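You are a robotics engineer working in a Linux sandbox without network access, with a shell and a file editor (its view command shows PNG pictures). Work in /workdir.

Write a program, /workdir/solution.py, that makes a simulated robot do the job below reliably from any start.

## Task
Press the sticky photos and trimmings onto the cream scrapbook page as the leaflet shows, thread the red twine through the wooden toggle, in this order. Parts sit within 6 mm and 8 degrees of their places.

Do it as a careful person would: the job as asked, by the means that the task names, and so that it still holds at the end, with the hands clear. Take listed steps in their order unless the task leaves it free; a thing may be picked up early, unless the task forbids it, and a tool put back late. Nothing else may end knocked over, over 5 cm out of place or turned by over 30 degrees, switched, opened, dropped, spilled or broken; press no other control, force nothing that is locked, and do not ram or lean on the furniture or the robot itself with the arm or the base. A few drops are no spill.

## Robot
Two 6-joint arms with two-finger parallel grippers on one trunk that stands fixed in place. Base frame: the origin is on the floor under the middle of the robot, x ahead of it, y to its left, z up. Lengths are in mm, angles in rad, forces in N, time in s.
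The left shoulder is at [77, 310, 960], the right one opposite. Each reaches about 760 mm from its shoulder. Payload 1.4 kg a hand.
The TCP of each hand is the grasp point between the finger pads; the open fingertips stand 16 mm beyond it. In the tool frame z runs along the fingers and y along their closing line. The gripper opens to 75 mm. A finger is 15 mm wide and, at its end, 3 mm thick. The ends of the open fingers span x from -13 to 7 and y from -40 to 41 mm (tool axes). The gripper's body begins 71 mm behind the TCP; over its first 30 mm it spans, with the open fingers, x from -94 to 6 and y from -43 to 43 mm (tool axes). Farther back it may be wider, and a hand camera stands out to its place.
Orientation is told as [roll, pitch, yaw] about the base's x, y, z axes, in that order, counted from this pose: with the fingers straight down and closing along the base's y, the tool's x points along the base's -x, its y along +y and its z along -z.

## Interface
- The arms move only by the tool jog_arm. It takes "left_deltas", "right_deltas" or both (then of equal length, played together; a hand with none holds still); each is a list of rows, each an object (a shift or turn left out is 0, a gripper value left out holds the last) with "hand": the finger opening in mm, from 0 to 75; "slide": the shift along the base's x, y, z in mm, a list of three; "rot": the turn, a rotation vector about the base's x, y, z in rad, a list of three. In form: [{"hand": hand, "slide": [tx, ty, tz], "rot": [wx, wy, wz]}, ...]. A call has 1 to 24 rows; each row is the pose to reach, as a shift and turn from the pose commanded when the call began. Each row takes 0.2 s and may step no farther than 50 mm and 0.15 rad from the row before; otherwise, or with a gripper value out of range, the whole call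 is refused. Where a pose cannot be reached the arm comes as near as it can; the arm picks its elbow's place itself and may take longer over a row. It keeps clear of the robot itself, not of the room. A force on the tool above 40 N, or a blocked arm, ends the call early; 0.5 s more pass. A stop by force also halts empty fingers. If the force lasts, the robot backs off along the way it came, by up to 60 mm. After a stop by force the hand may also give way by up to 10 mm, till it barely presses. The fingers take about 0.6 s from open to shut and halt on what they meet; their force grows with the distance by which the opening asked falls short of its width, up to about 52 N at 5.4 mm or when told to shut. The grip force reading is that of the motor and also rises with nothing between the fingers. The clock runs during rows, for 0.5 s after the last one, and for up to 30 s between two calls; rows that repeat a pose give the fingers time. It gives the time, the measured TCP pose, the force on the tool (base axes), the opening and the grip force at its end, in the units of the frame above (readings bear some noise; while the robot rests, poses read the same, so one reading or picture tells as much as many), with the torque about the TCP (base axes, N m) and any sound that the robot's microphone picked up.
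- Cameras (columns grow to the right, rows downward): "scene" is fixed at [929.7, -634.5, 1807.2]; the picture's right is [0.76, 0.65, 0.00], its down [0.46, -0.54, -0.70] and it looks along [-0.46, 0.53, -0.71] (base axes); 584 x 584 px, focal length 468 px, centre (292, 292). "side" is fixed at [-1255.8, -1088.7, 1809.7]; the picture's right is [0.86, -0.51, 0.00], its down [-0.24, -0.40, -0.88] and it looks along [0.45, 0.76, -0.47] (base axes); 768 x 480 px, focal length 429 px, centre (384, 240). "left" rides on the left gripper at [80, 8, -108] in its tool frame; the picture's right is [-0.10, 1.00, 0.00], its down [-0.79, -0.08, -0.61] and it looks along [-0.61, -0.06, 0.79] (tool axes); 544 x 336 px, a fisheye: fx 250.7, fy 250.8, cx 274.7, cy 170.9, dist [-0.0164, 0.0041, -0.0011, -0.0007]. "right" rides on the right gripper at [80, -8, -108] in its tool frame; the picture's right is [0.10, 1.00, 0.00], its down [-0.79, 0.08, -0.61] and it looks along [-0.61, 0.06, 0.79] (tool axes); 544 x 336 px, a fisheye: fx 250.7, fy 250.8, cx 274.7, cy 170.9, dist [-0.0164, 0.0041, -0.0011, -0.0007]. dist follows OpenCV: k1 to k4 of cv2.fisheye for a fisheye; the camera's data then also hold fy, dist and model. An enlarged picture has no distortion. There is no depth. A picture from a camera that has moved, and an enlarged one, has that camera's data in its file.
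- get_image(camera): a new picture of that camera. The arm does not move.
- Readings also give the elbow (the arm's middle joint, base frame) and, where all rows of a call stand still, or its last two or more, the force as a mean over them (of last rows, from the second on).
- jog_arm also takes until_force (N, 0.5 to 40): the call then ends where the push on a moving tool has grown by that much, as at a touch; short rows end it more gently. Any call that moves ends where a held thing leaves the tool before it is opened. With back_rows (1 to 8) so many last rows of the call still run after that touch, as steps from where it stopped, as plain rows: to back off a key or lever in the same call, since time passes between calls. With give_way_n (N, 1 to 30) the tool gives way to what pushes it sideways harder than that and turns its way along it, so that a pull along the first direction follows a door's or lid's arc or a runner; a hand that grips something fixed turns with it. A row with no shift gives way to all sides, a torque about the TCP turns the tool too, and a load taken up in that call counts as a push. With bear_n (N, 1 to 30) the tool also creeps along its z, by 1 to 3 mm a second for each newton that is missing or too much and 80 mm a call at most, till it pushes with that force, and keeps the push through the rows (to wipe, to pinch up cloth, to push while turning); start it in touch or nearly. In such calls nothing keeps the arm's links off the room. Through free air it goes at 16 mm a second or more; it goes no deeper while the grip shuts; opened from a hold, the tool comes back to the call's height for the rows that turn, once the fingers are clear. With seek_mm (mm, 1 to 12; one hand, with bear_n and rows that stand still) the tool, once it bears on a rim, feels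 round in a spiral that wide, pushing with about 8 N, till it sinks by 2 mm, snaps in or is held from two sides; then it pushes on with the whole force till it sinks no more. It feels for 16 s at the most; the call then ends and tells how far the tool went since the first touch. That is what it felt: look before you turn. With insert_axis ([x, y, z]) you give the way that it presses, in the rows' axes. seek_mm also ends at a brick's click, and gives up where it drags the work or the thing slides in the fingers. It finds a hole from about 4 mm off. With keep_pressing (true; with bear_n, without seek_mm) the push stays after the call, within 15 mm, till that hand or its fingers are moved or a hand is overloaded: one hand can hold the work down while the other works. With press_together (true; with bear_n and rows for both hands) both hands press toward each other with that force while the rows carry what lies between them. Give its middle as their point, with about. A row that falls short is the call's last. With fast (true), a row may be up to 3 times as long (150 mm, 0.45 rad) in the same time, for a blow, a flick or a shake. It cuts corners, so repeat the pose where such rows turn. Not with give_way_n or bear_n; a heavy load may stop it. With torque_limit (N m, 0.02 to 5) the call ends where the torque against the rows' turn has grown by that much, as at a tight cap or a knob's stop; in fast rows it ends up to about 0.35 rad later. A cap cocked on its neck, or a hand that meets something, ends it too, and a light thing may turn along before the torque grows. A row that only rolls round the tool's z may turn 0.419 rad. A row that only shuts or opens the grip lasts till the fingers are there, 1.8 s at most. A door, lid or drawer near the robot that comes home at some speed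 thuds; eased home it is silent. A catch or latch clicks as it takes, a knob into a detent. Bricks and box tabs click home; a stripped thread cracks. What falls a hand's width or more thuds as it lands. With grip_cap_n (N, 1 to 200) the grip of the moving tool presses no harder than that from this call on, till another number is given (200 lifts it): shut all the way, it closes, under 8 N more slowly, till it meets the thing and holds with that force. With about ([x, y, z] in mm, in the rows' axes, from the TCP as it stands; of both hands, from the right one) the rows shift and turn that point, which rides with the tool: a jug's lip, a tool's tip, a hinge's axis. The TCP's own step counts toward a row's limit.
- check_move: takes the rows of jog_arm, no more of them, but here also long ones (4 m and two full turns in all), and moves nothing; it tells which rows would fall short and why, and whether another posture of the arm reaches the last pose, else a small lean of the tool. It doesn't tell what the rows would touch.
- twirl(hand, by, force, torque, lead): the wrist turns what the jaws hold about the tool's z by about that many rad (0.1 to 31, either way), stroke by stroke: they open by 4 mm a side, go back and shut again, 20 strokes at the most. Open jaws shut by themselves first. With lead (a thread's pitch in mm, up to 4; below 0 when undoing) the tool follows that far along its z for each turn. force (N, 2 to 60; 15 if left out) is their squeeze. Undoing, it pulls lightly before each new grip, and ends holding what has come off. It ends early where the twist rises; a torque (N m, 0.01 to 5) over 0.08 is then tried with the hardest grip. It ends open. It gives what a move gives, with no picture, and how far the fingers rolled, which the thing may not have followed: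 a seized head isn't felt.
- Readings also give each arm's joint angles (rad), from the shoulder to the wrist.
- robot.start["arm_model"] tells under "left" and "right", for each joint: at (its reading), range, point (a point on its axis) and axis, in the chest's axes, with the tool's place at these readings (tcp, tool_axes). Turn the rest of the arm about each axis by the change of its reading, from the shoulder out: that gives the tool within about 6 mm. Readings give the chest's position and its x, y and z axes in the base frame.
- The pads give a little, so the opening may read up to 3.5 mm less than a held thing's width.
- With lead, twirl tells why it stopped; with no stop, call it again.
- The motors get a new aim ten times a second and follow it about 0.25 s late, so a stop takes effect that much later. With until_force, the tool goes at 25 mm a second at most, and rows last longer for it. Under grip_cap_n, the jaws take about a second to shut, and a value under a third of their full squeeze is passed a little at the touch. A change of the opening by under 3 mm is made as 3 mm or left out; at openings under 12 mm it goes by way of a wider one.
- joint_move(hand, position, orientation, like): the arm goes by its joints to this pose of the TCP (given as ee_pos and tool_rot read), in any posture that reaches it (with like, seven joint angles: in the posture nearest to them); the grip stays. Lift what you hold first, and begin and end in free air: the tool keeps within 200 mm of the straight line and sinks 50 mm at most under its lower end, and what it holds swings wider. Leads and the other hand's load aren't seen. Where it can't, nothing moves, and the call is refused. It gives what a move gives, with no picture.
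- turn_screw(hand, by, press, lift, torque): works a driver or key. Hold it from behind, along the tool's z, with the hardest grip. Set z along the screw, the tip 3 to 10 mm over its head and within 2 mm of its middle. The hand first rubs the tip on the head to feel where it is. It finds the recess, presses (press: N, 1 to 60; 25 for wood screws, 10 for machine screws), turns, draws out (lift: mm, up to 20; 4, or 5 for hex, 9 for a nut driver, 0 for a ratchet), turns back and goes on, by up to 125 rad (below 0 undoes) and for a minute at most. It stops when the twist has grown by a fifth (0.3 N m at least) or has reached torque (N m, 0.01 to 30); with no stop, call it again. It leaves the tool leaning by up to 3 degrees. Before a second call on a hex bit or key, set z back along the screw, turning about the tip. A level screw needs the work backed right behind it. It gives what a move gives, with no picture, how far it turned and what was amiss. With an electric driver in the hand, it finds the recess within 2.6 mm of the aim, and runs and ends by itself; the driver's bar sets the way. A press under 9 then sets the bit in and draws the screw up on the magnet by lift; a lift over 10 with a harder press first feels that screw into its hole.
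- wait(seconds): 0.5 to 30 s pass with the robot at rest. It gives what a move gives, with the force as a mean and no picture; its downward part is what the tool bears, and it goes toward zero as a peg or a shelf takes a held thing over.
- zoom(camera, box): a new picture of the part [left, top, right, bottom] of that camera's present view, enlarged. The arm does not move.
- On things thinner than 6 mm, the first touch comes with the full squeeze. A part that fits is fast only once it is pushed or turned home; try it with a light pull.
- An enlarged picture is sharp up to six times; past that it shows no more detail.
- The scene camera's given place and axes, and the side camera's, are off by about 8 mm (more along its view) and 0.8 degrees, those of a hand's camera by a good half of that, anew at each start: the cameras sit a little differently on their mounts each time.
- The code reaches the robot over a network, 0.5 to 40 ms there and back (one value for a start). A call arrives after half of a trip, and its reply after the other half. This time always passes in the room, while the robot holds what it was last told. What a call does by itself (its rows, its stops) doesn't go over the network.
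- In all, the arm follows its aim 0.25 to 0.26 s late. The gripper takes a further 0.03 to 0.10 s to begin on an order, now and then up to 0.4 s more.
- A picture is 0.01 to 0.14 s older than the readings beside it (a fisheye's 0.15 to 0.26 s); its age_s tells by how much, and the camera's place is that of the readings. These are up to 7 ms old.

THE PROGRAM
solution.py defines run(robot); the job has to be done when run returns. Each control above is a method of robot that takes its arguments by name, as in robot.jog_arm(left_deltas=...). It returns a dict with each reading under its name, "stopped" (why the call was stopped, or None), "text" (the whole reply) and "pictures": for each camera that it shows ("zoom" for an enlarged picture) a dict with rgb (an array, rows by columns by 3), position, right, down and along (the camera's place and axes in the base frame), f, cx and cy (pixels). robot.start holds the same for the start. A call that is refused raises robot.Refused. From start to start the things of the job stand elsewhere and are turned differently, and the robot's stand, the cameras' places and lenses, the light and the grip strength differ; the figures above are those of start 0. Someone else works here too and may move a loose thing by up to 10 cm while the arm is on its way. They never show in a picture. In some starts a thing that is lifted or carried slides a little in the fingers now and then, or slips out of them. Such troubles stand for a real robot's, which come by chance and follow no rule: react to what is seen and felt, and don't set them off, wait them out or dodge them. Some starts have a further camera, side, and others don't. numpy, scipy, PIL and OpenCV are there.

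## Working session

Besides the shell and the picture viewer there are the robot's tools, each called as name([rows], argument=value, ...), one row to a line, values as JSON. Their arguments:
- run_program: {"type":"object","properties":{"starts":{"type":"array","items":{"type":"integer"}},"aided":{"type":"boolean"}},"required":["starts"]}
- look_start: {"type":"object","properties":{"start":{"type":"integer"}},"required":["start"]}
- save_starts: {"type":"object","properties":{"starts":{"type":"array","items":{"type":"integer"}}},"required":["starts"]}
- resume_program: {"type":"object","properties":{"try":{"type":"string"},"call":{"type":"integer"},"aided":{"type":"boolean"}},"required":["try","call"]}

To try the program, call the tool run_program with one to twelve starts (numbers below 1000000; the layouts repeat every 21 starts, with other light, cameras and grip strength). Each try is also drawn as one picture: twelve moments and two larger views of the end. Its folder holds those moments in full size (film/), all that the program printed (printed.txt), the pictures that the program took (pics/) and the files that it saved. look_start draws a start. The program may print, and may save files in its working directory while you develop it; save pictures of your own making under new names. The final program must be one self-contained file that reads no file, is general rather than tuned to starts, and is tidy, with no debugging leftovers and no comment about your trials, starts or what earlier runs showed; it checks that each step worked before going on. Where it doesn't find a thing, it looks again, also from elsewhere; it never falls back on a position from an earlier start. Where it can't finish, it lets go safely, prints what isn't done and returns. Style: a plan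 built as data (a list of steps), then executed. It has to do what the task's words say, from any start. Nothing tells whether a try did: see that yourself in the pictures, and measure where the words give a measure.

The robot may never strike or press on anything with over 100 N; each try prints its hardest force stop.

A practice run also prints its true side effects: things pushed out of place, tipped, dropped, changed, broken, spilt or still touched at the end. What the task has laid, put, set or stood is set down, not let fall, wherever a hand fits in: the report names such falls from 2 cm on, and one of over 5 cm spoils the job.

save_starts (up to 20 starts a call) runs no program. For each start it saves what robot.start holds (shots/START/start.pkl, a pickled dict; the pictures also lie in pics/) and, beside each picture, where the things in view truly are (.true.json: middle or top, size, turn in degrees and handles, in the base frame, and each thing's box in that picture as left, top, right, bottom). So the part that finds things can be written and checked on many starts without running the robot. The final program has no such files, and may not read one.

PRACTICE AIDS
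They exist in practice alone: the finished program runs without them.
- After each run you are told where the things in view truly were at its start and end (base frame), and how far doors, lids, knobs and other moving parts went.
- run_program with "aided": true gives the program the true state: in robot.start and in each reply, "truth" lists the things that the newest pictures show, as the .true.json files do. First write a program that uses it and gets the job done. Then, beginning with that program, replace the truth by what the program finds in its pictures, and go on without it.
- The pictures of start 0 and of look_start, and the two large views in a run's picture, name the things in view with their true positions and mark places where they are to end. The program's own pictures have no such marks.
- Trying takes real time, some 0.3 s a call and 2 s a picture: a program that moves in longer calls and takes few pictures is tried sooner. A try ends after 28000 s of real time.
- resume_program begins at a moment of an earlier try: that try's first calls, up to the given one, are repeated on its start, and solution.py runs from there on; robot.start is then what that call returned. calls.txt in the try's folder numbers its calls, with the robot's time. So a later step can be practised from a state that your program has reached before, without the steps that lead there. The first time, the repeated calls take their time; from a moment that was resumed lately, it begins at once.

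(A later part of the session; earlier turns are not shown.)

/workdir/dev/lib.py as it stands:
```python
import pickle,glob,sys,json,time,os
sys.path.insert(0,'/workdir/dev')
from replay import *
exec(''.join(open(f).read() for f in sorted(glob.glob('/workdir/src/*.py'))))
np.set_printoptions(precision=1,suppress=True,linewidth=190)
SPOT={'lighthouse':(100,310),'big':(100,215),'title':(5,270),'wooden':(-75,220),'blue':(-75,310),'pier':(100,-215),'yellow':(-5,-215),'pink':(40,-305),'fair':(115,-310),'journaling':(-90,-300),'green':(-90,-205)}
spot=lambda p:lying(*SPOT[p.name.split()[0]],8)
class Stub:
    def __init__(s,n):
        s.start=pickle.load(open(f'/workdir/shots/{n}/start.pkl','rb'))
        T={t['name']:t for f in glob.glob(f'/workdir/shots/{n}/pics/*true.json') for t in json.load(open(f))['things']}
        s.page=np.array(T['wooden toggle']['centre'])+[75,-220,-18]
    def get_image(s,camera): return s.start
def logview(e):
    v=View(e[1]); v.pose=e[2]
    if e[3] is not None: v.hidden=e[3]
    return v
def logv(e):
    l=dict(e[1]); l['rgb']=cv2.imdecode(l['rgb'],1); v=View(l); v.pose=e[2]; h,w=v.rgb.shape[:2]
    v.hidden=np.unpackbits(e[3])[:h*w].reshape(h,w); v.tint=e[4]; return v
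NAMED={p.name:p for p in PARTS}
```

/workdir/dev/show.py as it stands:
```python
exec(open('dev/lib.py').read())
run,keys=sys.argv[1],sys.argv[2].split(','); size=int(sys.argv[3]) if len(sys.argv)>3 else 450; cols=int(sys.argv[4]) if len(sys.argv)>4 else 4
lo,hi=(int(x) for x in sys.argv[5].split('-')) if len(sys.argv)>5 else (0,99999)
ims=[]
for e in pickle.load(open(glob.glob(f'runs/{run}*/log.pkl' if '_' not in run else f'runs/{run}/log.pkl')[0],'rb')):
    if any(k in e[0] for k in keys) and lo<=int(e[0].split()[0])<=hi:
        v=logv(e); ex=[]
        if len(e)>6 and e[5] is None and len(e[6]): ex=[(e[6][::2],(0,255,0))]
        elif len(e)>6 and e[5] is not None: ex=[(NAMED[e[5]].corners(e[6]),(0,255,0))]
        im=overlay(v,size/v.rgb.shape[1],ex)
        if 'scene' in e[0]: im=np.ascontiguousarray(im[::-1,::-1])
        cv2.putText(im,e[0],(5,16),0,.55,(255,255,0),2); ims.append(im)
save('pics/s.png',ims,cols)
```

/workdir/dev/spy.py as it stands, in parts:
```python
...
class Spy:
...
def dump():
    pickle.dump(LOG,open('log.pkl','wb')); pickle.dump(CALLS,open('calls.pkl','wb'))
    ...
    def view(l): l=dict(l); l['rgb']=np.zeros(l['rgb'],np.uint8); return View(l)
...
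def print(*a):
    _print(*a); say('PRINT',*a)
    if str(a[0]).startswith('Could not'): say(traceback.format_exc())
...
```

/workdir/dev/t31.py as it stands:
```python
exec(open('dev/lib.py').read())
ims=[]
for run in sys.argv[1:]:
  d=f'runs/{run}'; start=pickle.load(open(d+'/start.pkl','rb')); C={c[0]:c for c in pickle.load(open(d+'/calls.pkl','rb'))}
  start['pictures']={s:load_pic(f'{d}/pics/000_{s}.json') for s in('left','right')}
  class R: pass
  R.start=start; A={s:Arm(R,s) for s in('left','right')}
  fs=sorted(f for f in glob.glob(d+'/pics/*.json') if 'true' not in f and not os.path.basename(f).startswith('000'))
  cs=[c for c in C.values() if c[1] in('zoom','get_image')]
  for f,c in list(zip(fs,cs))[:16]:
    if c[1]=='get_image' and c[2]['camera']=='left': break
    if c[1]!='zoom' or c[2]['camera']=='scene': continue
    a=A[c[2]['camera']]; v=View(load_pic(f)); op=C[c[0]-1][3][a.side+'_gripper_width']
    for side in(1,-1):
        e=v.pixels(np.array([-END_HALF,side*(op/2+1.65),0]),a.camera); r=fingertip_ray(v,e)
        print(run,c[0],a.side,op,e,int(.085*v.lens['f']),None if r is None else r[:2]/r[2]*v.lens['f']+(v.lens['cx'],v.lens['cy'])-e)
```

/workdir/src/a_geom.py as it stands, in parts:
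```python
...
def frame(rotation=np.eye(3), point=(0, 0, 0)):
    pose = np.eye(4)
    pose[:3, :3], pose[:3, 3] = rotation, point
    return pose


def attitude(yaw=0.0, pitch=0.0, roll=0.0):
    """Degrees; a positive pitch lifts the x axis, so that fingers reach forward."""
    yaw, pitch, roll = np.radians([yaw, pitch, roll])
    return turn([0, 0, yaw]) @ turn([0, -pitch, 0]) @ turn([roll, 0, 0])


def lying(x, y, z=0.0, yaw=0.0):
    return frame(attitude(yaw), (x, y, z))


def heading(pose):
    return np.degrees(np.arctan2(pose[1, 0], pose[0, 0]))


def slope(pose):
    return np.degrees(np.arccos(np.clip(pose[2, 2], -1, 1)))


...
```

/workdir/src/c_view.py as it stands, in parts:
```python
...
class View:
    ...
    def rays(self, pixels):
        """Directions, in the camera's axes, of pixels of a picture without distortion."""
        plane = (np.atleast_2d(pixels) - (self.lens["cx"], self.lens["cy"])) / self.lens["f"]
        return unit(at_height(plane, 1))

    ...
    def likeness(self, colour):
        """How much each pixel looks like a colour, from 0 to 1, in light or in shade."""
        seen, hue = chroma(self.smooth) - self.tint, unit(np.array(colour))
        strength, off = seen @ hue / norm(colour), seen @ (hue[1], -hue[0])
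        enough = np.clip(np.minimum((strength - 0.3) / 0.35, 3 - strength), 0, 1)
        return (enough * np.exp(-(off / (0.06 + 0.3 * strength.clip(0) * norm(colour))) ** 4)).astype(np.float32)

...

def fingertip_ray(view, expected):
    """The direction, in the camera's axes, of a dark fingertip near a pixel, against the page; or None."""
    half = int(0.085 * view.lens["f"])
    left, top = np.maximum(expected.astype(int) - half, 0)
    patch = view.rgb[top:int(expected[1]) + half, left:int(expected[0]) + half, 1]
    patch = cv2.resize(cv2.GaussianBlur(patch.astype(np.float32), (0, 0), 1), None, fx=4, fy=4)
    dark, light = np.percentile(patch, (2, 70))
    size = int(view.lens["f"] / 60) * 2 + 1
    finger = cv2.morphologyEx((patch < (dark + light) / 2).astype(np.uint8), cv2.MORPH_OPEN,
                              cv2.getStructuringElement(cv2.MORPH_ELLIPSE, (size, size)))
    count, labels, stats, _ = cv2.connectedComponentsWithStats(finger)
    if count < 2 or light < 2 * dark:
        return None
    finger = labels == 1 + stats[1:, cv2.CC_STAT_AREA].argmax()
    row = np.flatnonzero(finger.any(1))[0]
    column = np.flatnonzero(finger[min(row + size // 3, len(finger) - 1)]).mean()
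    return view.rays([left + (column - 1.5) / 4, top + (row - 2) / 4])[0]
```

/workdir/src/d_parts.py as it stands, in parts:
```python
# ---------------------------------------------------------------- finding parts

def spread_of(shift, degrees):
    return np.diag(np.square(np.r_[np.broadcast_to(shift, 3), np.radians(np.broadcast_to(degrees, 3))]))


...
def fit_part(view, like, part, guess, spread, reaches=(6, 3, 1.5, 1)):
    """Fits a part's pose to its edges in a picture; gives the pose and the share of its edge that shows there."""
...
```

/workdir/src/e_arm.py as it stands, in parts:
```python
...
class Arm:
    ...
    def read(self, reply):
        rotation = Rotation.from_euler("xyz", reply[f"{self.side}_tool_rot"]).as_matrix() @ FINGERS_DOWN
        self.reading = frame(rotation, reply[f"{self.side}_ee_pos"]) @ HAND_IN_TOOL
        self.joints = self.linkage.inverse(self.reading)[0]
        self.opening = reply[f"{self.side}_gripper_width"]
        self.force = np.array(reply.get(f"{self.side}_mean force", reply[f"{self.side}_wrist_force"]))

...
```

```bash
cd /workdir; cp -r src src_bak2; python dev/t31.py $(ls runs | grep -E "^03[24]_start") > /tmp/old.txt; python - <<'E'
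s=open('src/c_view.py').read()
a=s.index('def fingertip_ray'); b=s.index('# ---------------------------------------------------------------- finding parts')
s=s[:a]+'''def fingertip_ray(view, pixel):
    """The direction, in the camera's axes, of a dark fingertip near a pixel, against the page; or None."""
    size = int(view.lens["f"] / 60) * 2 + 1
    for box, level in (((-0.11, -0.11, 0.11, 0.22), 0.3), ((-0.05, -0.05, 0.05, 0.05), 0.5)):
        left, top, right, bottom = np.maximum(np.tile(pixel, 2) + view.lens["f"] * np.array(box), 0).astype(int)
        patch = view.rgb[top:bottom, left:right, 1].astype(np.float32)
        patch = cv2.resize(cv2.GaussianBlur(patch, (0, 0), 1), None, fx=4, fy=4)
        dark, light = np.percentile(patch, (2, 70))
        finger = cv2.morphologyEx((patch < dark + level * (light - dark)).astype(np.uint8), cv2.MORPH_OPEN,
                                  cv2.getStructuringElement(cv2.MORPH_ELLIPSE, (size, size)))
        count, labels, stats, _ = cv2.connectedComponentsWithStats(finger)
        if count < 2 or light < 1.8 * dark:
            return None
        finger = labels == 1 + stats[1:, cv2.CC_STAT_AREA].argmax()
        row = np.flatnonzero(finger.any(1))[0]
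        column = np.flatnonzero(finger[min(row + size // 3, len(finger) - 1)]).mean()
        pixel = np.array([left + (column - 1.5) / 4, top + (row - 2) / 4])
    return view.rays(pixel)[0]


'''+s[b:]
open('src/c_view.py','w').write(s)
E
python dev/t31.py $(ls runs | grep -E "^03[24]_start") > /tmp/new.txt; paste <(cut -c1-80 /tmp/old.txt) <(sed 's/.*] 5[0-9] //' /tmp/new.txt) | awk '{$5="";$6="";$7="";print}'
```

```text
032_start1 11 right 30.4    [2.7 7.5] [2.7 7.5]
032_start1 11 right 30.4    [12.9 8. ] [12.9 8. ]
032_start1 14 right 74.6    [-4.4 6.7] [-4.4 6.7]
032_start1 14 right 74.6    [20. 9.] [20. 9.]
032_start1 21 left 30.2    [ 3. 14.3] [ 3. 14.3]
032_start1 21 left 30.2    [ 8.8 14.3] [ 8.8 14.3]
032_start1 24 left 74.9    [ 1.4 14.3] [ 1.4 14.3]
032_start1 24 left 74.9    54 [11.6 14.5] [11.6 14.5]
032_start15 12 right 29.4    [ 8.3 18. ] [ 8.3 18. ]
032_start15 12 right 29.4    54 [ 9.6 19.5] [ 9.6 19.5]
032_start15 15 right 74.5    [ 4.6 18. ] [ 4.6 18. ]
032_start15 15 right 74.5    54 [12.1 20.4] [12.1 20.4]
032_start15 22 left 30.4    [13. -6.8] [13. -6.8]
032_start15 22 left 30.4    [ 4.4 -6.5] [ 4.4 -6.5]
032_start15 25 left 75.0    [19.2 -6.8] [19.2 -6.8]
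032_start15 25 left 75.0    54 [-0.6 -6. ] [-0.6 -6. ]
032_start17 11 right 29.5    [-4.7 26.8] [-4.7 26.8]
032_start17 11 right 29.5    [-1.7 27.6] [-1.7 27.6]
032_start17 14 right 74.5    [-6.4 25.9] [-6.4 25.9]
032_start17 14 right 74.5    [ 1.7 28.6] [ 1.7 28.6]
032_start17 21 left 29.5    [-19.1 -3.4] [-19.1 -3.4]
032_start17 21 left 29.5    [-15.1 -5. ] [-15.1 -5. ]
032_start17 24 left 75.1    [-23.2 -2.5] [-23.2 -2.5]
032_start17 24 left 75.1    ] 55 [-11.2 -6.3] [-11.2 -6.3]
032_start7 11 right 29.6    [-18.7 -13.6] [-18.7 -13.6]
032_start7 11 right 29.6    [-14.2 -14.8] [-14.2 -14.8]
032_start7 14 right 75.1    [-21.7 -13.3] [-21.7 -13.3]
032_start7 14 right 75.1    55 [-11.2 -14.9] [-11.2 -14.9]
032_start7 21 left 30.2    [23.2 -6.5] [23.2 -6.5]
032_start7 21 left 30.2    [18.3 -5.8] [18.3 -5.8]
032_start7 24 left 74.5    [28.2 -7. ] [28.2 -7. ]
032_start7 24 left 74.5    55 [14.9 -4.9] [14.9 -4.9]
034_start15 11 right 29.4    [ 8.6 17.8] [ 8.6 17.8]
034_start15 11 right 29.4    54 [ 9.6 19.5] [ 9.6 19.5]
034_start15 14 right 74.5    [ 4.6 18. ] [ 4.6 18. ]
034_start15 14 right 74.5    54 [12. 20.4] [12. 20.4]
034_start15 21 left 30.4    [13. -6.8] [13. -6.8]
034_start15 21 left 30.4    [ 4.4 -6.5] [ 4.4 -6.5]
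034_start15 24 left 75.0    [19. -7.1] [19. -7.1]
034_start15 24 left 75.0    54 [-0.6 -6. ] [-0.6 -6. ]
034_start17 11 right 29.5    [-4.4 26.8] [-4.4 26.8]
034_start17 11 right 29.5    [-1.7 27.6] [-1.7 27.6]
034_start17 14 right 74.5    [-6.4 25.9] [-6.4 25.9]
034_start17 14 right 74.5    [ 1.7 28.6] [ 1.7 28.6]
034_start17 21 left 29.5    [-19.1 -3.4] [-19.1 -3.4]
034_start17 21 left 29.5    [-15. -5.] [-15. -5.]
034_start17 24 left 75.1    [-23.2 -2.5] [-23.2 -2.5]
034_start17 24 left 75.1    ] 55 [-11.1 -6.3] [-11.1 -6.3]
034_start2 11 right 30.0    [-7.5 -1.1] [-7.5 -1.1]
034_start2 11 right 30.0    [-7.2 -1.9] [-7.2 -1.9]
034_start2 14 right 74.8    [-8.3 -1. ] [-8.3 -1. ]
034_start2 14 right 74.8    ] 54 [-6.6 -2. ] [-6.6 -2. ]
034_start2 21 left 29.8    [ 0.9 26.5] [ 0.9 26.5]
034_start2 21 left 29.8    [ 3.2 27.2] [ 3.2 27.2]
034_start2 24 left 75.0    [-1.3 26.2] [-1.3 26.2]
034_start2 24 left 75.0    55 [ 4.7 27.4] [ 4.7 27.4]
034_start3 11 right 30.4    [-11.8 12. ] [-11.8 12. ]
034_start3 11 right 30.4    [-14.3 11.1] [-14.3 11.1]
034_start3 14 right 75.2    [-9.4 12.4] [-9.4 12.4]
034_start3 14 right 75.2    55 [-16.7 10.6] [-16.7 10.6]
034_start3 21 left 30.4    [-3.5 -6.3] [-3.5 -6.3]
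034_start3 21 left 30.4    [-5.5 -6.7] [-5.5 -6.7]
034_start3 24 left 75.2    [-2.1 -6.1] [-2.1 -6.1]
034_start3 24 left 75.2    55 [-6.5 -6.8] [-6.5 -6.8]
034_start6 11 right 30.7    [-0.2 -7.7] [-0.2 -7.7]
034_start6 11 right 30.7    [ 1.1 -7.6] [ 1.1 -7.6]
034_start6 14 right 75.1    [-1.8 -8. ] [-1.8 -8. ]
034_start6 14 right 75.1    54 [ 2.4 -7.4] [ 2.4 -7.4]
034_start6 21 left 30.3    None None
034_start6 21 left 30.3    None None
034_start6 26 left 30.3    None None
034_start6 26 left 30.3    55 [12.3 36.3] [12.3 36.3]
034_start6 31 left 30.3    None None
034_start6 31 left 30.3    55 [12.4 36.3] [12.4 36.3]
034_start6 36 left 30.3    None None
034_start6 36 left 30.3    None None
034_start6 41 left 30.3    [ 9.4 35.8] [ 9.4 35.8]
034_start6 41 left 30.3    55 [12.1 36. ] [12.1 36. ]
034_start6 44 left 75.1    [ 6. 36.6] [ 6. 36.6]
034_start6 44 left 75.1    54 [15.4 35.9] [15.4 35.9]
034_start9 11 right 30.0    [11.2 17.6] [11.2 17.6]
034_start9 11 right 30.0    [11.2 17.4] [11.2 17.4]
034_start9 14 right 74.8    [10.2 17.4] [10.2 17.4]
034_start9 14 right 74.8    55 [12.3 17.6] [12.3 17.6]
034_start9 21 left 30.0    54 [13.5 11. ] [13.5 11. ]
034_start9 21 left 30.0    [ 9.4 11.6] [ 9.4 11.6]
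034_start9 24 left 75.1    [16. 10.8] [16. 10.8]
034_start9 24 left 75.1    54 [ 7.5 12.1] [ 7.5 12.1]Traceback (most recent call last):
  File "<stdin>", line 2, in <module>
ValueError: substring not found
```

```bash
cd /workdir; python - <<'E'
s=open('src/c_view.py').read()
a=s.index('def fingertip_ray')
s=s[:a]+'''def fingertip_ray(view, pixel):
    """The direction, in the camera's axes, of a dark fingertip near a pixel, against the page; or None."""
    size = int(view.lens["f"] / 60) * 2 + 1
    for box, level in (((-0.11, -0.11, 0.11, 0.22), 0.3), ((-0.05, -0.05, 0.05, 0.05), 0.5)):
        left, top, right, bottom = np.maximum(np.tile(pixel, 2) + view.lens["f"] * np.array(box), 0).astype(int)
        patch = view.rgb[top:bottom, left:right, 1].astype(np.float32)
        patch = cv2.resize(cv2.GaussianBlur(patch, (0, 0), 1), None, fx=4, fy=4)
        dark, light = np.percentile(patch, (2, 70))
        finger = cv2.morphologyEx((patch < dark + level * (light - dark)).astype(np.uint8), cv2.MORPH_OPEN,
                                  cv2.getStructuringElement(cv2.MORPH_ELLIPSE, (size, size)))
        count, labels, stats, _ = cv2.connectedComponentsWithStats(finger)
        if count < 2 or light < 1.8 * dark:
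            return None
        finger = labels == 1 + stats[1:, cv2.CC_STAT_AREA].argmax()
        row = np.flatnonzero(finger.any(1))[0]
        column = np.flatnonzero(finger[min(row + size // 3, len(finger) - 1)]).mean()
        pixel = np.array([left + (column - 1.5) / 4, top + (row - 2) / 4])
    return view.rays(pixel)[0]


'''
open('src/c_view.py','w').write(s)
E
python dev/t31.py $(ls runs | grep -E "^03[24]_start") > /tmp/new.txt; python - <<'E'
import re,numpy as np
def rd(f): return [None if l.strip().endswith('None') else np.array(l.rsplit('[',1)[1].strip(' ]\n').split(),float) for l in open(f)]
o,n=rd('/tmp/old.txt'),rd('/tmp/new.txt')
print(sum(x is None for x in o),sum(x is None for x in n))
d=np.array([b-a for a,b in zip(o,n) if a is not None and b is not None]); print(d.mean(0),d.std(0),abs(d).max(0))
E
grep "start6.*left" /tmp/new.txt | sed 's/.*\] 5[0-9] //' | tr '\n' ' '
```

```text
6 0
[-0.00609756  0.08780488] [0.20021182 0.21033669] [0.9 1. ]
[ 9.1 36.6] [11.9 36.7] [ 9.3 36.8] [12.1 37. ] [ 9.2 36.8] [12.  36.8] [ 9.1 36.6] [11.9 36.7] [ 9.3 36.8] [12.  36.8] [ 6.  36.9] [15.4 36.4] 
```

```bash
cd /workdir; python dev/show.py 034_start9 "rest title" 600 3 378-410; ls runs/034_start9/film
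```

```text
00_0s.png
01_22s.png
02_45s.png
03_82s.png
04_105s.png
05_131s.png
06_163s.png
07_204s.png
08_256s.png
09_354s.png
10_438s.png
11_532s.png
```

View /workdir/pics/s.png

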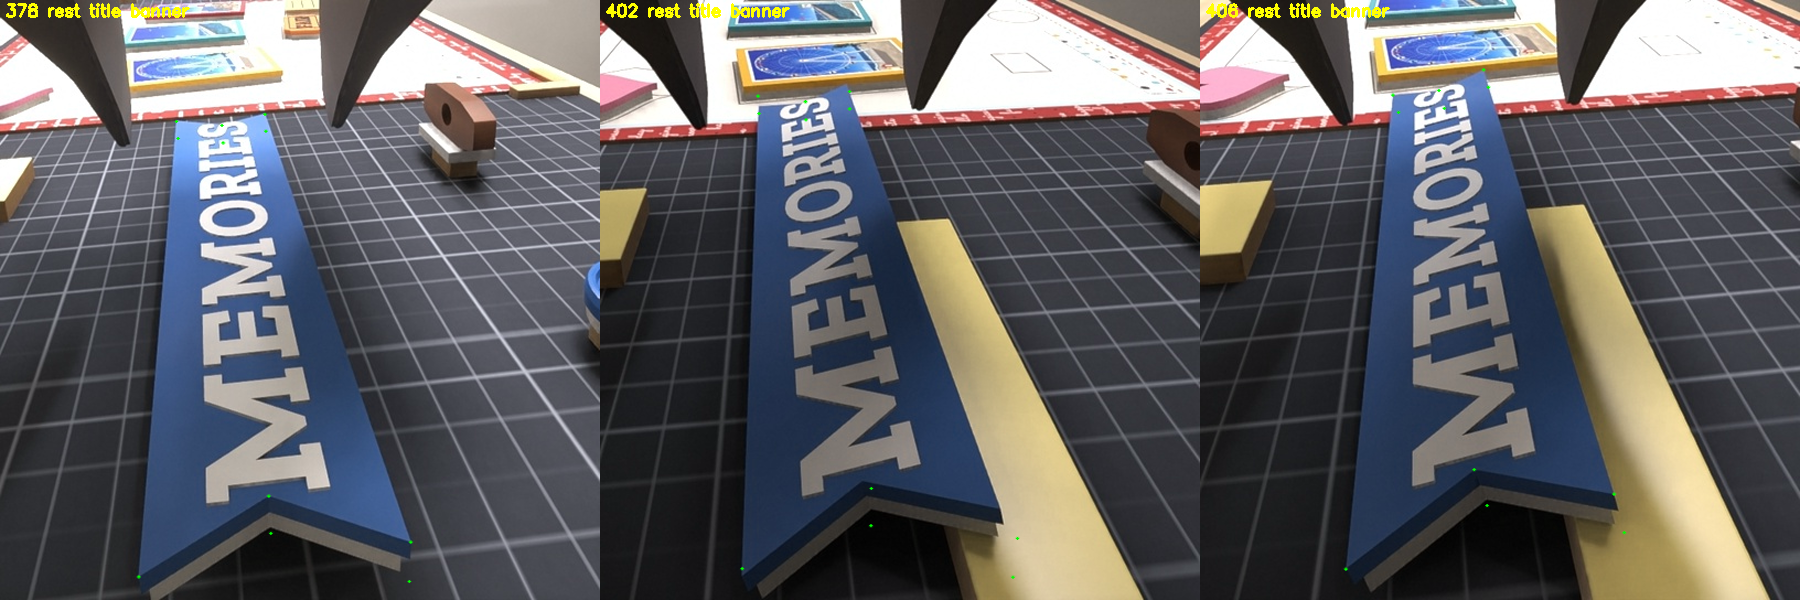

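```bash
cd /workdir; ls runs/034_start2/pics | tail -8; python - <<'E'
import json,glob
for f in glob.glob('shots/0/pics/*scene*true.json'):
    for t in json.load(open(f))['things']: print(t['name'],t.get('centre'),t.get('size'))
E
```

```text
875_right.json
875_right.png
876_zoom.json
876_zoom.png
880_right.json
880_right.png
881_zoom.json
881_zoom.png
big wheel photo [595.0, 95.0, 766.0] [54.0, 82.0, 7.0]
pier photo [595.0, -335.0, 766.0] [54.0, 82.0, 7.0]
lighthouse photo [595.0, 190.0, 766.0] [54.0, 82.0, 7.0]
title banner [500.0, 150.0, 766.0] [156.0, 34.0, 7.0]
journaling tag [405.0, -420.0, 766.0] [76.0, 42.0, 7.0]
fair ticket [610.0, -430.0, 766.0] [54.0, 28.0, 7.0]
pink heart [534.0, -425.0, 766.0] [42.0, 38.0, 7.0]
yellow star [493.0, -335.0, 766.0] [48.0, 45.0, 7.0]
stitched green button [405.0, -325.0, 766.0] [28.0, 28.0, 8.0]
stitched blue button [420.0, 190.0, 766.0] [24.0, 24.0, 8.0]
wooden toggle [420.0, 100.0, 772.0] [40.0, 16.0, 20.0]
red twine [612.0, 362.0, 745.0] None
```

```bash
cd /workdir; cat > dev/t32.py <<'E'
exec(open('dev/lib.py').read())
from multiprocessing import Pool
def one(run):
    out=[]
    for e in pickle.load(open(f'runs/{run}/log.pkl','rb')):
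        if ' rest ' not in e[0]: continue
        v=logv(e); part=NAMED[e[5]]; P=e[6]; like=v.likeness(part.colour)
        g=lying(*P[:3,3],heading(P))
        pose,share=fit_part(v,like,part,g,spread_of(8,(8,8,part.turn_doubt)))
        flat,fs=fit_part(v,like,part,g,spread_of((3,3,.2),(.2,.2,part.turn_doubt)),(2,1))
        T=[fit_part(v,like,part,g@frame(attitude(0,p,r)),spread_of(8,(8,8,part.turn_doubt))) for p,r in((12,0),(-12,0),(0,12),(0,-12))]
        b=max(T,key=itemgetter(1))
        out.append((run,e[0],v.lens['f'],norm(v.pose[:3,3]-P[:3,3]),fs,share,slope(pose),pose[2,3]-P[2,3],b[1],slope(b[0]),b[0][2,3]-P[2,3]))
    return out
R=sum(Pool(6).map(one,sys.argv[1:]),[]); pickle.dump(R,open('/tmp/R.pkl','wb'))
H=[r for r in R if r[3]<600]; print(len(H),np.percentile([r[4] for r in H],[0,2,5,10,25,50])*100)
for r in H:
    if r[4]<.8 or max(r[5],r[8])>r[4]+.06: print(r[0][4:],r[1],'d%.0f flat %.2f free %.2f (%.0f deg %.1f) multi %.2f (%.0f deg %.1f)'%r[3:])
E
nproc; python dev/t32.py 034_start2 034_start3 034_start6 034_start9 034_start15 034_start17 | awk 'NR<70'
```

```text
2
237 [62.5 76.5 79.2 83.  88.2 97.3]
start2 95 rest lighthouse photo d181 flat 0.76 free 1.00 (1 deg 2.2) multi 1.00 (1 deg 2.2)
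start2 371 rest pink heart d161 flat 0.87 free 0.96 (0 deg 2.6) multi 0.96 (0 deg 2.4)
start2 403 rest pink heart d166 flat 0.87 free 0.94 (0 deg 2.3) multi 0.96 (1 deg 2.6)
start2 564 rest blue button d177 flat 0.84 free 0.95 (3 deg -2.9) multi 0.95 (8 deg -1.6)
start2 821 rest blue button d167 flat 0.67 free 0.96 (2 deg -3.0) multi 1.00 (7 deg -3.9)
start3 99 rest lighthouse photo d177 flat 0.89 free 1.00 (1 deg 1.9) multi 1.00 (1 deg 1.8)
start3 112 rest lighthouse photo d176 flat 0.92 free 1.00 (1 deg 1.7) multi 1.00 (1 deg 1.7)
start3 146 rest pier photo d171 flat 0.77 free 0.99 (1 deg 1.7) multi 0.99 (1 deg 1.7)
start3 373 rest pink heart d153 flat 0.89 free 0.96 (0 deg 2.2) multi 0.96 (0 deg 1.9)
start3 424 rest pink heart d152 flat 0.91 free 0.96 (0 deg 2.1) multi 0.98 (0 deg 1.9)
start3 439 rest pink heart d158 flat 0.91 free 0.96 (1 deg 2.2) multi 0.98 (0 deg 2.0)
start3 606 rest blue button d161 flat 0.79 free 0.79 (1 deg -0.5) multi 0.88 (3 deg -1.4)
start3 617 rest blue button d173 flat 0.78 free 0.89 (4 deg -2.7) multi 0.94 (10 deg -1.8)
start3 655 rest green button d176 flat 0.83 free 1.00 (1 deg -2.9) multi 1.00 (7 deg -2.1)
start3 667 rest green button d177 flat 0.83 free 0.96 (1 deg -3.0) multi 0.96 (6 deg 0.4)
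start3 676 rest green button d178 flat 0.88 free 1.00 (1 deg -2.8) multi 0.96 (6 deg 0.6)
start3 698 rest green button d178 flat 0.92 free 1.00 (1 deg -2.5) multi 0.96 (4 deg -2.6)
start3 965 rest green button d177 flat 0.79 free 0.92 (2 deg -2.3) multi 1.00 (7 deg 1.7)
start3 976 rest green button d178 flat 0.75 free 1.00 (4 deg -1.4) multi 1.00 (7 deg 0.8)
start6 360 rest pink heart d167 flat 0.81 free 0.94 (0 deg 3.0) multi 0.94 (1 deg 3.6)
start6 536 rest blue button d175 flat 0.62 free 0.92 (3 deg -3.1) multi 1.00 (11 deg -2.6)
start6 549 rest blue button d177 flat 0.79 free 0.89 (3 deg -2.9) multi 0.95 (14 deg -1.3)
start6 596 rest green button d183 flat 0.80 free 0.95 (2 deg -1.2) multi 0.90 (8 deg 0.5)
start9 248 rest journaling tag d178 flat 0.91 free 0.99 (1 deg 1.1) multi 0.99 (1 deg 1.0)
start9 332 rest pink heart d155 flat 0.85 free 0.96 (0 deg 2.3) multi 0.96 (0 deg 2.2)
start9 358 rest pink heart d156 flat 0.89 free 0.96 (0 deg 1.8) multi 0.98 (0 deg 2.1)
start9 373 rest pink heart d163 flat 0.81 free 0.94 (0 deg 2.3) multi 0.94 (0 deg 2.1)
start9 402 rest title banner d156 flat 0.81 free 0.97 (12 deg -1.6) multi 0.97 (13 deg -1.6)
start9 406 rest title banner d158 flat 0.82 free 0.97 (12 deg -0.0) multi 0.97 (12 deg -0.0)
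start9 411 rest title banner d154 flat 0.82 free 0.98 (13 deg -1.7) multi 0.98 (13 deg -1.7)
start9 415 rest title banner d163 flat 0.84 free 0.96 (13 deg -0.1) multi 0.96 (13 deg -0.0)
start9 419 rest title banner d153 flat 0.83 free 0.98 (13 deg -1.5) multi 0.98 (13 deg -1.5)
start9 423 rest title banner d162 flat 0.84 free 0.98 (12 deg -0.1) multi 0.97 (13 deg -0.0)
start9 429 rest title banner d153 flat 0.83 free 0.97 (13 deg -1.4) multi 0.97 (13 deg -1.5)
start9 433 rest title banner d161 flat 0.84 free 0.96 (13 deg -0.0) multi 0.96 (13 deg -0.0)
start9 438 rest title banner d154 flat 0.84 free 0.98 (12 deg -1.5) multi 0.98 (13 deg -1.5)
start9 442 rest title banner d162 flat 0.84 free 0.97 (12 deg -0.1) multi 0.97 (13 deg -0.0)
start9 447 rest title banner d153 flat 0.84 free 0.98 (12 deg -1.6) multi 0.98 (13 deg -1.6)
start9 451 rest title banner d161 flat 0.84 free 0.97 (12 deg -0.1) multi 0.97 (12 deg -0.0)
start9 455 rest title banner d153 flat 0.84 free 0.98 (12 deg -1.5) multi 0.98 (13 deg -1.6)
start9 459 rest title banner d162 flat 0.84 free 0.96 (12 deg -0.1) multi 0.96 (13 deg -0.0)
start9 463 rest title banner d153 flat 0.83 free 0.98 (13 deg -1.5) multi 0.97 (13 deg -1.5)
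start9 467 rest title banner d161 flat 0.84 free 0.97 (12 deg -0.0) multi 0.97 (13 deg -0.0)
start9 471 rest title banner d153 flat 0.83 free 0.98 (13 deg -1.5) multi 0.98 (13 deg -1.5)
start9 475 rest title banner d161 flat 0.84 free 0.97 (12 deg -0.0) multi 0.97 (13 deg -0.0)
start9 479 rest title banner d153 flat 0.83 free 0.98 (12 deg -1.4) multi 0.98 (13 deg -1.5)
start9 483 rest title banner d161 flat 0.84 free 0.97 (12 deg -0.0) multi 0.97 (13 deg -0.0)
start9 487 rest title banner d152 flat 0.84 free 0.97 (12 deg -1.5) multi 0.97 (13 deg -1.5)
start9 491 rest title banner d162 flat 0.84 free 0.97 (12 deg -0.1) multi 0.97 (13 deg -0.0)
start9 495 rest title banner d153 flat 0.83 free 0.98 (12 deg -1.6) multi 0.98 (13 deg -1.6)
start9 500 rest title banner d161 flat 0.84 free 0.97 (12 deg -0.1) multi 0.97 (12 deg -0.0)
start9 504 rest title banner d153 flat 0.84 free 0.98 (13 deg -1.5) multi 0.98 (13 deg -1.5)
start9 508 rest title banner d162 flat 0.84 free 0.96 (12 deg -0.0) multi 0.96 (13 deg -0.0)
start15 204 rest journaling tag d181 flat 0.91 free 0.97 (1 deg 1.0) multi 0.97 (1 deg 1.0)
start15 227 rest journaling tag d181 flat 0.90 free 0.99 (2 deg 3.5) multi 0.99 (2 deg 3.5)
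start15 291 rest pink heart d173 flat 0.76 free 0.93 (1 deg 3.2) multi 0.93 (1 deg 3.8)
start15 315 rest pink heart d182 flat 0.80 free 0.94 (2 deg 2.4) multi 0.93 (5 deg 2.2)
start15 361 rest pink heart d165 flat 0.86 free 0.94 (0 deg 2.4) multi 0.94 (1 deg 2.7)
start15 536 rest blue button d178 flat 0.79 free 0.95 (4 deg -2.3) multi 0.95 (7 deg -1.5)
start15 565 rest green button d184 flat 0.79 free 0.96 (3 deg -1.1) multi 1.00 (6 deg 0.4)
start17 79 rest lighthouse photo d182 flat 0.76 free 1.00 (1 deg 2.1) multi 1.00 (1 deg 2.0)
start17 310 rest pink heart d167 flat 0.78 free 0.96 (0 deg 2.9) multi 0.96 (0 deg 2.7)
start17 508 rest wooden toggle d183 flat 0.88 free 1.00 (1 deg -2.1) multi 0.95 (5 deg 1.5)
start17 563 rest blue button d179 flat 0.80 free 0.95 (4 deg -2.8) multi 0.95 (7 deg -1.4)
```

```bash
cd /workdir; awk '$1>=676 && $1<=720' runs/034_start3/trace.txt | grep -v "rest [lpbfjytw]" | cut -c1-200 | head -20; awk '$1>=925' runs/034_start3/trace.txt | grep -i "green\|nospot\|NOT" | cut -c1-200 | head -20; echo; awk '$1>=257 && $1<=304' runs/034_start6/trace.txt | cut -c1-200; grep "journaling" runs/034_start6/trace.txt | tail -4 | cut -c1-200
```

```text
 676   706   rest green button [-111.     0.7    2.     0.9    0. ] true [-111.    0.    6.    1.    0.]
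 681   712   pick True open 27.2 miss [-0.6 -0.1 -0.1]
 686   715   held green button [-110.9    0.2   19.7    0.5    1.9] moved [-0.5 -0.  -0.3 -0.8  1.9 -0. ] true [-110.    0.   24.    0.    0.]
 690   718   held green button [-112.1   -1.5    6.6   -0.     0.1] moved [-0.   0.   0.   0.1  0.  -0. ] true [-112.   -2.   11.    0.    2.]
 694   722   set True open 39.2
 698   725   rest green button [-111.4   -0.9    2.    -0.4    0. ] true [-111.   -1.    6.    0.    0.]
 711   740   push True right [-111.    -0.8    9.6   22.4    0.3] F [ 0.6  0.6 13.1]
 715   742   rest green button [-111.5   -1.1    2.    -1.2    0. ] true [-111.   -1.    6.    0.    0.]
 715   742 DONE green button off [ 0.5 -1.1  0.  -1.2  0. ] true [ 1. -1.  4.  0.  0.]
 715   742 REVIEWED [('lighthouse', array([ 0., -1.,  0.,  0.])), ('pier', array([2., 0., 0., 0.])), ('wheel', array([ 1., -2., -0.,  0.])), ('fair', array([-3.,  0.,  0.,  0.])), ('journaling', array
 720   749   strands [213] [ 65.7 467.2  -9.   65.5 500.2  -9. ]
    raise Failed("the twine's tip does not go through the toggle")
<run_path>.Failed: the twine's tip does not go through the toggle
 932   962   rest green button None true [-111.   -1.    6.    0.    0.]
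 935   966   spot green button 1.70 [-113.3   -2.8    7.4   -1.2    0.2]
 935   966 route green button right hand [0. 0. 1. 0. 0.] to [-112.    0.    2.    0.    0.] lean 0
 940   970   rest green button [-111.4   -1.     2.    -0.4    0. ] true [-111.   -1.    6.    0.    0.]
 951   981   held green button [-110.4   -0.5   19.8   -0.4    0.7] moved [ 0.2  0.7 -0.3  0.4  0.6  0. ] true [-110.   -1.   24.    0.    0.]
 957   985   held green button [-111.1   -0.5    5.3    0.     0.9] moved [ 0.3 -0.  -0.1 -0.1 -0.9  0. ] true [-111.    0.   10.    0.    1.]
 965   993   rest green button [-113.6   -0.5    2.    -0.6    0. ] true [-114.   -1.    6.    0.    0.]
 976  1004   rest green button [-113.7   -1.1    2.    -0.2    0. ] true [-114.   -1.    6.    0.    0.]
 976  1004 DONE green button off [-1.7 -1.1 -0.  -0.2  0. ] true [-2. -1.  4.  0.  0.]
 976  1004 REVIEWED [('lighthouse', array([-1.,  0.,  0.,  0.])), ('pier', array([2., 1., 0., 0.])), ('wheel', array([ 1., -2., -0.,  0.])), ('fair', array([-3.,  1.,  0.,  0.])), ('journaling', array

 257   268   rest fair ticket [-63.4  -0.5   2.1  -8.    0. ] true [-64.  -1.   5.  -8.   0.]
 257   268 DONE fair ticket off [-1.4  1.5  0.1 -0.   0. ] true [-2.  1.  3.  0.  0.]
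 257   268 route journaling tag right hand [  0.   2.   1. -90.   0.] to [-84. -88.   2.  -8.   0.] lean 0
 261   274   rest journaling tag [ -89.7 -300.     8.1    0.1    0. ] true [ -90. -300.   12.    0.    0.]
 268   283   pick True open 41.4 miss [ 1.6 -0.2  0.1]
 273   288   held journaling tag [-81.6 -88.   30.6  -8.1   0.8] moved [ 1.8  0.4  1.6 -0.1 -0.5  0.4] true [-82. -89.  34.  -8.   0.]
 283   297   held journaling tag [-83.3 -87.5   7.3  -8.2   0.3] moved [ 0.  -0.   0.  -0.1  0.2 -0. ] true [-84. -88.  10.  -8.   1.]
 289   303   set True open 53.3
 293   306   rest journaling tag [-87.8 -87.    2.2  -7.8   0. ] true [-88. -87.   5.  -8.   0.]
 293   306 route journaling tag right hand [ 0.  2.  1. 90.  0.] to [-84. -88.   2.  -8.   0.] lean 0
 293   306 PRINT Could not press the journaling tag onto the page: the way is out of the right arm's reach
 293   306 Traceback (most recent call last):
 300   318   push True right [-88.4 -87.    8.   -0.3   0.5] F [ 1.4 -0.5 13.7]
 304   320   rest journaling tag [-88.1 -86.7   2.   -7.9   0. ] true [-88. -87.   5.  -8.   0.]
 304   320 DONE journaling tag off [-4.1  1.3 -0.   0.1  0. ] true [-4.  1.  3.  0.  0.]
 304   320 route yellow star right hand [ 0.9 -2.2  1.4 18.   5. ] to [ 106. -116.    2.    0.    0.] lean 0
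 598   616   rest journaling tag [-88.5 -87.5   2.   -7.8   0. ] true [-89. -87.   5.  -8.   0.]
 598   616 REVIEWED [('lighthouse', array([0., 0., 0., 0.])), ('pier', array([0., 1., 0., 0.])), ('wheel', array([-1.,  0., -0.,  0.])), ('fair', array([-2.,  1.,  0.,  0.])), ('journaling', array([-5
 741   768   rest journaling tag [-88.4 -87.3   2.   -7.7   0. ] true [-89. -87.   5.  -8.   0.]
 741   768 REVIEWED [('lighthouse', array([0., 0., 0., 0.])), ('pier', array([0., 1., 0., 0.])), ('wheel', array([-1.,  0., -0.,  0.])), ('fair', array([-2.,  1.,  0.,  0.])), ('journaling', array([-5
```

```bash
cd /workdir; cat > dev/t33.py <<'E'
import pickle,sys,numpy as np
np.set_printoptions(precision=1,suppress=True,linewidth=190)
run,side,lo,hi=sys.argv[1],sys.argv[2],int(sys.argv[3]),int(sys.argv[4])
for n,k,kw,r in pickle.load(open(f'runs/{run}/calls.pkl','rb')):
    if lo<=n<=hi and k in('jog_arm','wait'):
        rows=kw.get(side+'_deltas')
        print(n,k[:4],np.array(r[side+'_ee_pos']),np.degrees(r[side+'_tool_rot']),r[side+'_gripper_width'],np.array(r[side+'_wrist_force']),(len(rows),np.array(rows[-1]['slide']),rows[-1].get('hand')) if rows else '')
E
python dev/t33.py 034_start6 right 276 291; echo;  python dev/t33.py 034_start3 right 954 963; python dev/show.py 034_start3 "rest green" 500 3 930-966
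```

```text
276 wait [ 362.3 -311.5  775.1] [   2.3   -1.  -100.7] 41.4 [0.6 0.3 0.3] 
277 jog_ [ 362.6 -311.5  778.4] [   2.4   -1.1 -100.9] 41.4 [ 0.8 -0.8 -1.5] (2, array([ 8.7, -2.2, 11.2]), None)
278 wait [ 363.1 -312.1  779.3] [   2.5   -1.1 -101. ] 41.4 [ 0.3 -0.5 -0.8] 
279 wait [ 363.1 -312.1  779.3] [   2.5   -1.1 -101. ] 41.4 [-0.5  0.6 -0.5] 
280 jog_ [ 363.1 -312.6  776. ] [   2.2   -1.1 -100.9] 41.4 [-0.4  0.8 -0.3] (2, array([-3.9, -0. , -9.6]), None)
281 wait [ 363.1 -312.6  776. ] [   2.2   -1.1 -100.9] 41.4 [-0.6  0.3  0.2] 
284 jog_ [ 361.2 -312.7  773.1] [   2.4   -1.1 -100.9] 41.4 [-0.6 -0.5  1.1] (2, array([-5.7,  0.4, -4.2]), None)
285 wait [ 361.1 -312.7  773.1] [   2.4   -1.1 -100.9] 41.4 [ 0.3 -0.7  0.7] 
286 jog_ [ 361.8 -313.5  774.7] [   2.3   -1.1 -100.6] 41.4 [-0.7 -0.1  0.1] (2, array([ 6.4, -1.3,  6.7]), None)
287 wait [ 361.9 -313.6  774.7] [   2.3   -1.1 -100.6] 41.4 [0.  0.8 0.5] 
288 jog_ [ 362.4 -312.4  771.7] [   2.4   -1.1 -100.4] 41.4 [-0.9 -0.6  4.6] (3, array([ -5.8,   2.2, -10.9]), None)
289 jog_ [ 357.3 -311.5  772.2] [   1.2   -1.1 -100.1] 53.3 [-1.8 -0.9  8. ] (4, array([0., 0., 0.]), 53.4)
290 jog_ [ 359.1 -311.6  813.4] [   1.8   -1.1 -100.2] 53.6 [ 0.1 -0.7  0.2] (5, array([ 3.6, -0.2, 52.5]), None)
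291 wait [ 359.2 -311.6  813.4] [   1.8   -1.1 -100.2] 53.6 [ 0.1  0.5 -0.3] 

954 jog_ [ 382.7 -168.4  776.9] [ 2.4 -0.2  0.8] 27.2 [ 1.7  0.  -0.9] (2, array([4.4, 1.6, 9.8]), None)
955 wait [ 382.7 -168.3  776.9] [ 2.5 -0.2  0.8] 27.2 [1.1 0.1 0.1] 
958 jog_ [ 382.4 -168.6  777.1] [2.6 0.4 0.6] 27.2 [-1.3 -0.2  0.8] (2, array([-2.8,  0.2, -8.1]), None)
959 wait [ 382.4 -168.7  777.1] [2.6 0.4 0.6] 27.2 [-1.4  0.1  1.5] 
960 jog_ [ 380.6 -168.7  772.6] [2.4 0.9 0.7] 27.2 [-0.2 -0.6  2. ] (3, array([-0.8, -0.1, -6.3]), None)
961 jog_ [ 380.5 -170.4  773. ] [1.9 1.  0.7] 38.8 [-0.6 -0.1  1.5] (4, array([-0.,  0., -0.]), 39.2)
962 jog_ [ 380.7 -170.5  811.1] [1.8 1.1 0.7] 39.2 [ 0.6  0.1 -0.1] (5, array([ 3.7, -0.9, 51.5]), None)
963 wait [ 380.8 -170.5  811.1] [1.8 1.1 0.7] 39.2 [ 0.5 -0.1 -0.5] 
```

View /workdir/pics/s.png

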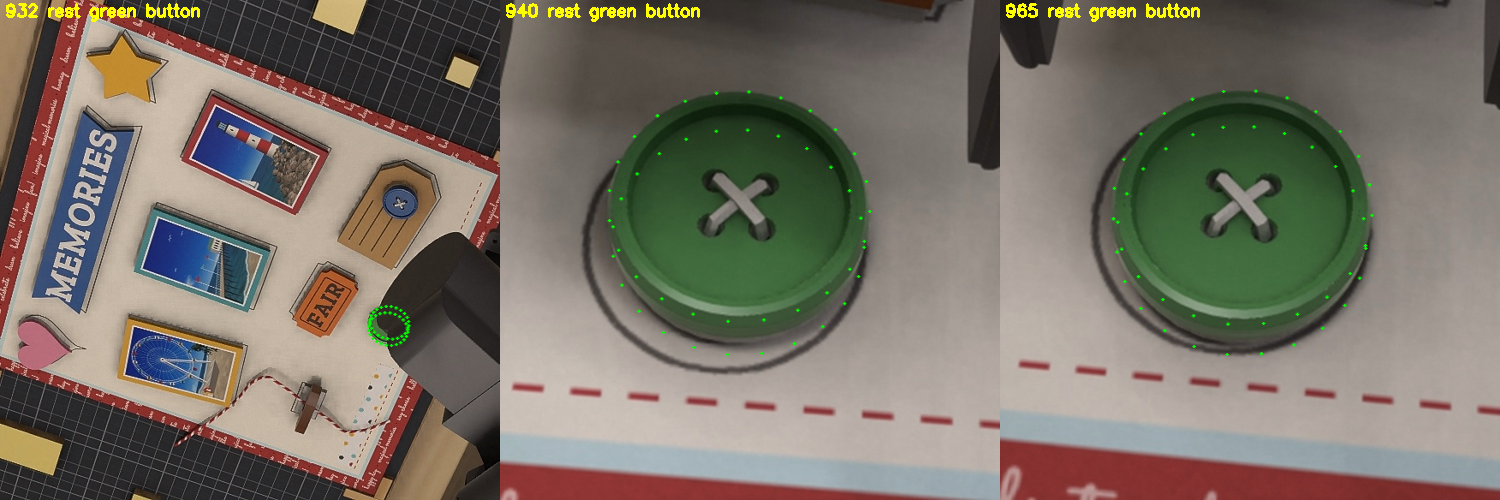

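```bash
cd /workdir; cat > dev/t34.py <<'E'
import pickle,sys,re,numpy as np
np.set_printoptions(precision=1,suppress=True,linewidth=190)
A=[]
for run in sys.argv[1:]:
    C={c[0]:c for c in pickle.load(open(f'runs/{run}/calls.pkl','rb'))}; L=open(f'runs/{run}/trace.txt').read().split('\n')
    vec=lambda s:np.array(s.split(),float)
    for i,l in enumerate(L):
        if ' route ' in l: to=vec(re.search(r'to \[(.*?)\]',l)[1]); side='left' if ' left hand' in l else 'right'; lean=int(l.split()[-1]); pitch=vec(re.search(r'hand \[(.*?)\]',l)[1])[4]
        if 'set True' in l and ' rest ' in L[i+1] and 'true [' in L[i+1]:
            n=int(l.split()[0]); t=vec(re.search(r'true \[(.*?)\]',L[i+1])[1]); m=vec(re.search(r'\[(.*?)\]',L[i+1])[1])
            f=C[n][3][side+'_wrist_force'][2]; mv=np.array(C[n][3][side+'_ee_pos'])-C[n-1][3][side+'_ee_pos']
            A.append((np.hypot(*(m-to)[:2]),f,np.hypot(*mv[:2]),mv[2],lean,pitch))
            if A[-1][0]>2.3: print(run,n,L[i+1].split()[3],(m-to)[:2],'F',f,'mv',mv,lean,pitch)
A=np.array(A); print(len(A),np.percentile(A[:,0],[25,50,75,90,100]))
for lo,hi in((-9,2),(2,5),(5,8),(8,30)):
    k=(A[:,1]>=lo)&(A[:,1]<hi); print(lo,hi,k.sum(),A[k].mean(0))
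E
python dev/t34.py $(ls runs | grep -E "^03[24]_start")
```

```text
032_start1 419 pink [4.4 2.1] F 1.0 mv [ 0.   0.1 -0.6] 0 35.0
032_start15 57 lighthouse [ 1.4 -2.5] F -0.3 mv [ 1.2 -1.4  0.1] 0 30.0
032_start15 167 big [ 2.9 -1.1] F 0.8 mv [ 0.1  0.2 -0.2] 0 10.0
032_start15 337 yellow [2.4 1.4] F 0.6 mv [ 0.6 -0.6  1. ] 0 10.0
032_start15 426 pink [ 2.7 -0.9] F -0.2 mv [ 1.3 -0.6 -0.1] 0 25.0
032_start15 476 title [ 2.6 -1. ] F 1.3 mv [-0.1  0.  -0.1] 10 30.0
032_start17 489 wooden [ 1.4 -2.3] F 0.4 mv [-0.6  0.2 -1.2] 0 0.0
032_start17 562 blue [1.4 2.6] F -0.2 mv [0.1 0.2 0.1] 0 25.0
032_start7 523 blue [ 3.5 -0.2] F 5.5 mv [ 0.   4.  -0.1] 0 0.0
034_start15 311 pink [2.8 1. ] F 1.2 mv [-0.8 -1.2  0.6] 0 0.0
034_start15 397 title [ 2.4 -1.2] F 0.4 mv [-0.1 -0.1 -0.1] 10 30.0
034_start17 344 pink [2.4 2.4] F 2.1 mv [ 0.3  0.4 -0.2] 0 20.0
034_start2 245 fair [-1.   2.1] F 3.8 mv [-2.8 -0.2  0.2] 0 0.0
034_start2 548 blue [-1.3  2.1] F 7.4 mv [-3.4  2.9  0.5] 0 25.0
034_start3 142 pier [2.4 0.8] F 0.9 mv [-0.3 -0.1 -0.6] 0 15.0
034_start3 255 fair [-2.5  0.5] F 2.0 mv [ 2.8  0.7 -0.2] 0 25.0
034_start3 420 pink [2.  1.3] F 0.8 mv [1.5 0.8 0.7] 0 30.0
034_start3 519 wooden [3.4 1.8] F 0.6 mv [0.2 0.  0. ] 0 10.0
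034_start6 289 journaling [-3.8  1. ] F 8.0 mv [-5.1  0.9  0.5] 0 0.0
116 [0.8 1.2 1.8 2.7 4.9]
-9 2 65 [ 1.5  0.7  1.   0.   0.4 11.9]
2 5 46 [1.2 2.8 2.3 0.2 0.2 6.5]
5 8 4 [ 2.3  6.3  3.7  0.4  0.  13.8]
8 30 1 [3.9 8.  5.2 0.5 0.  0. ]
```

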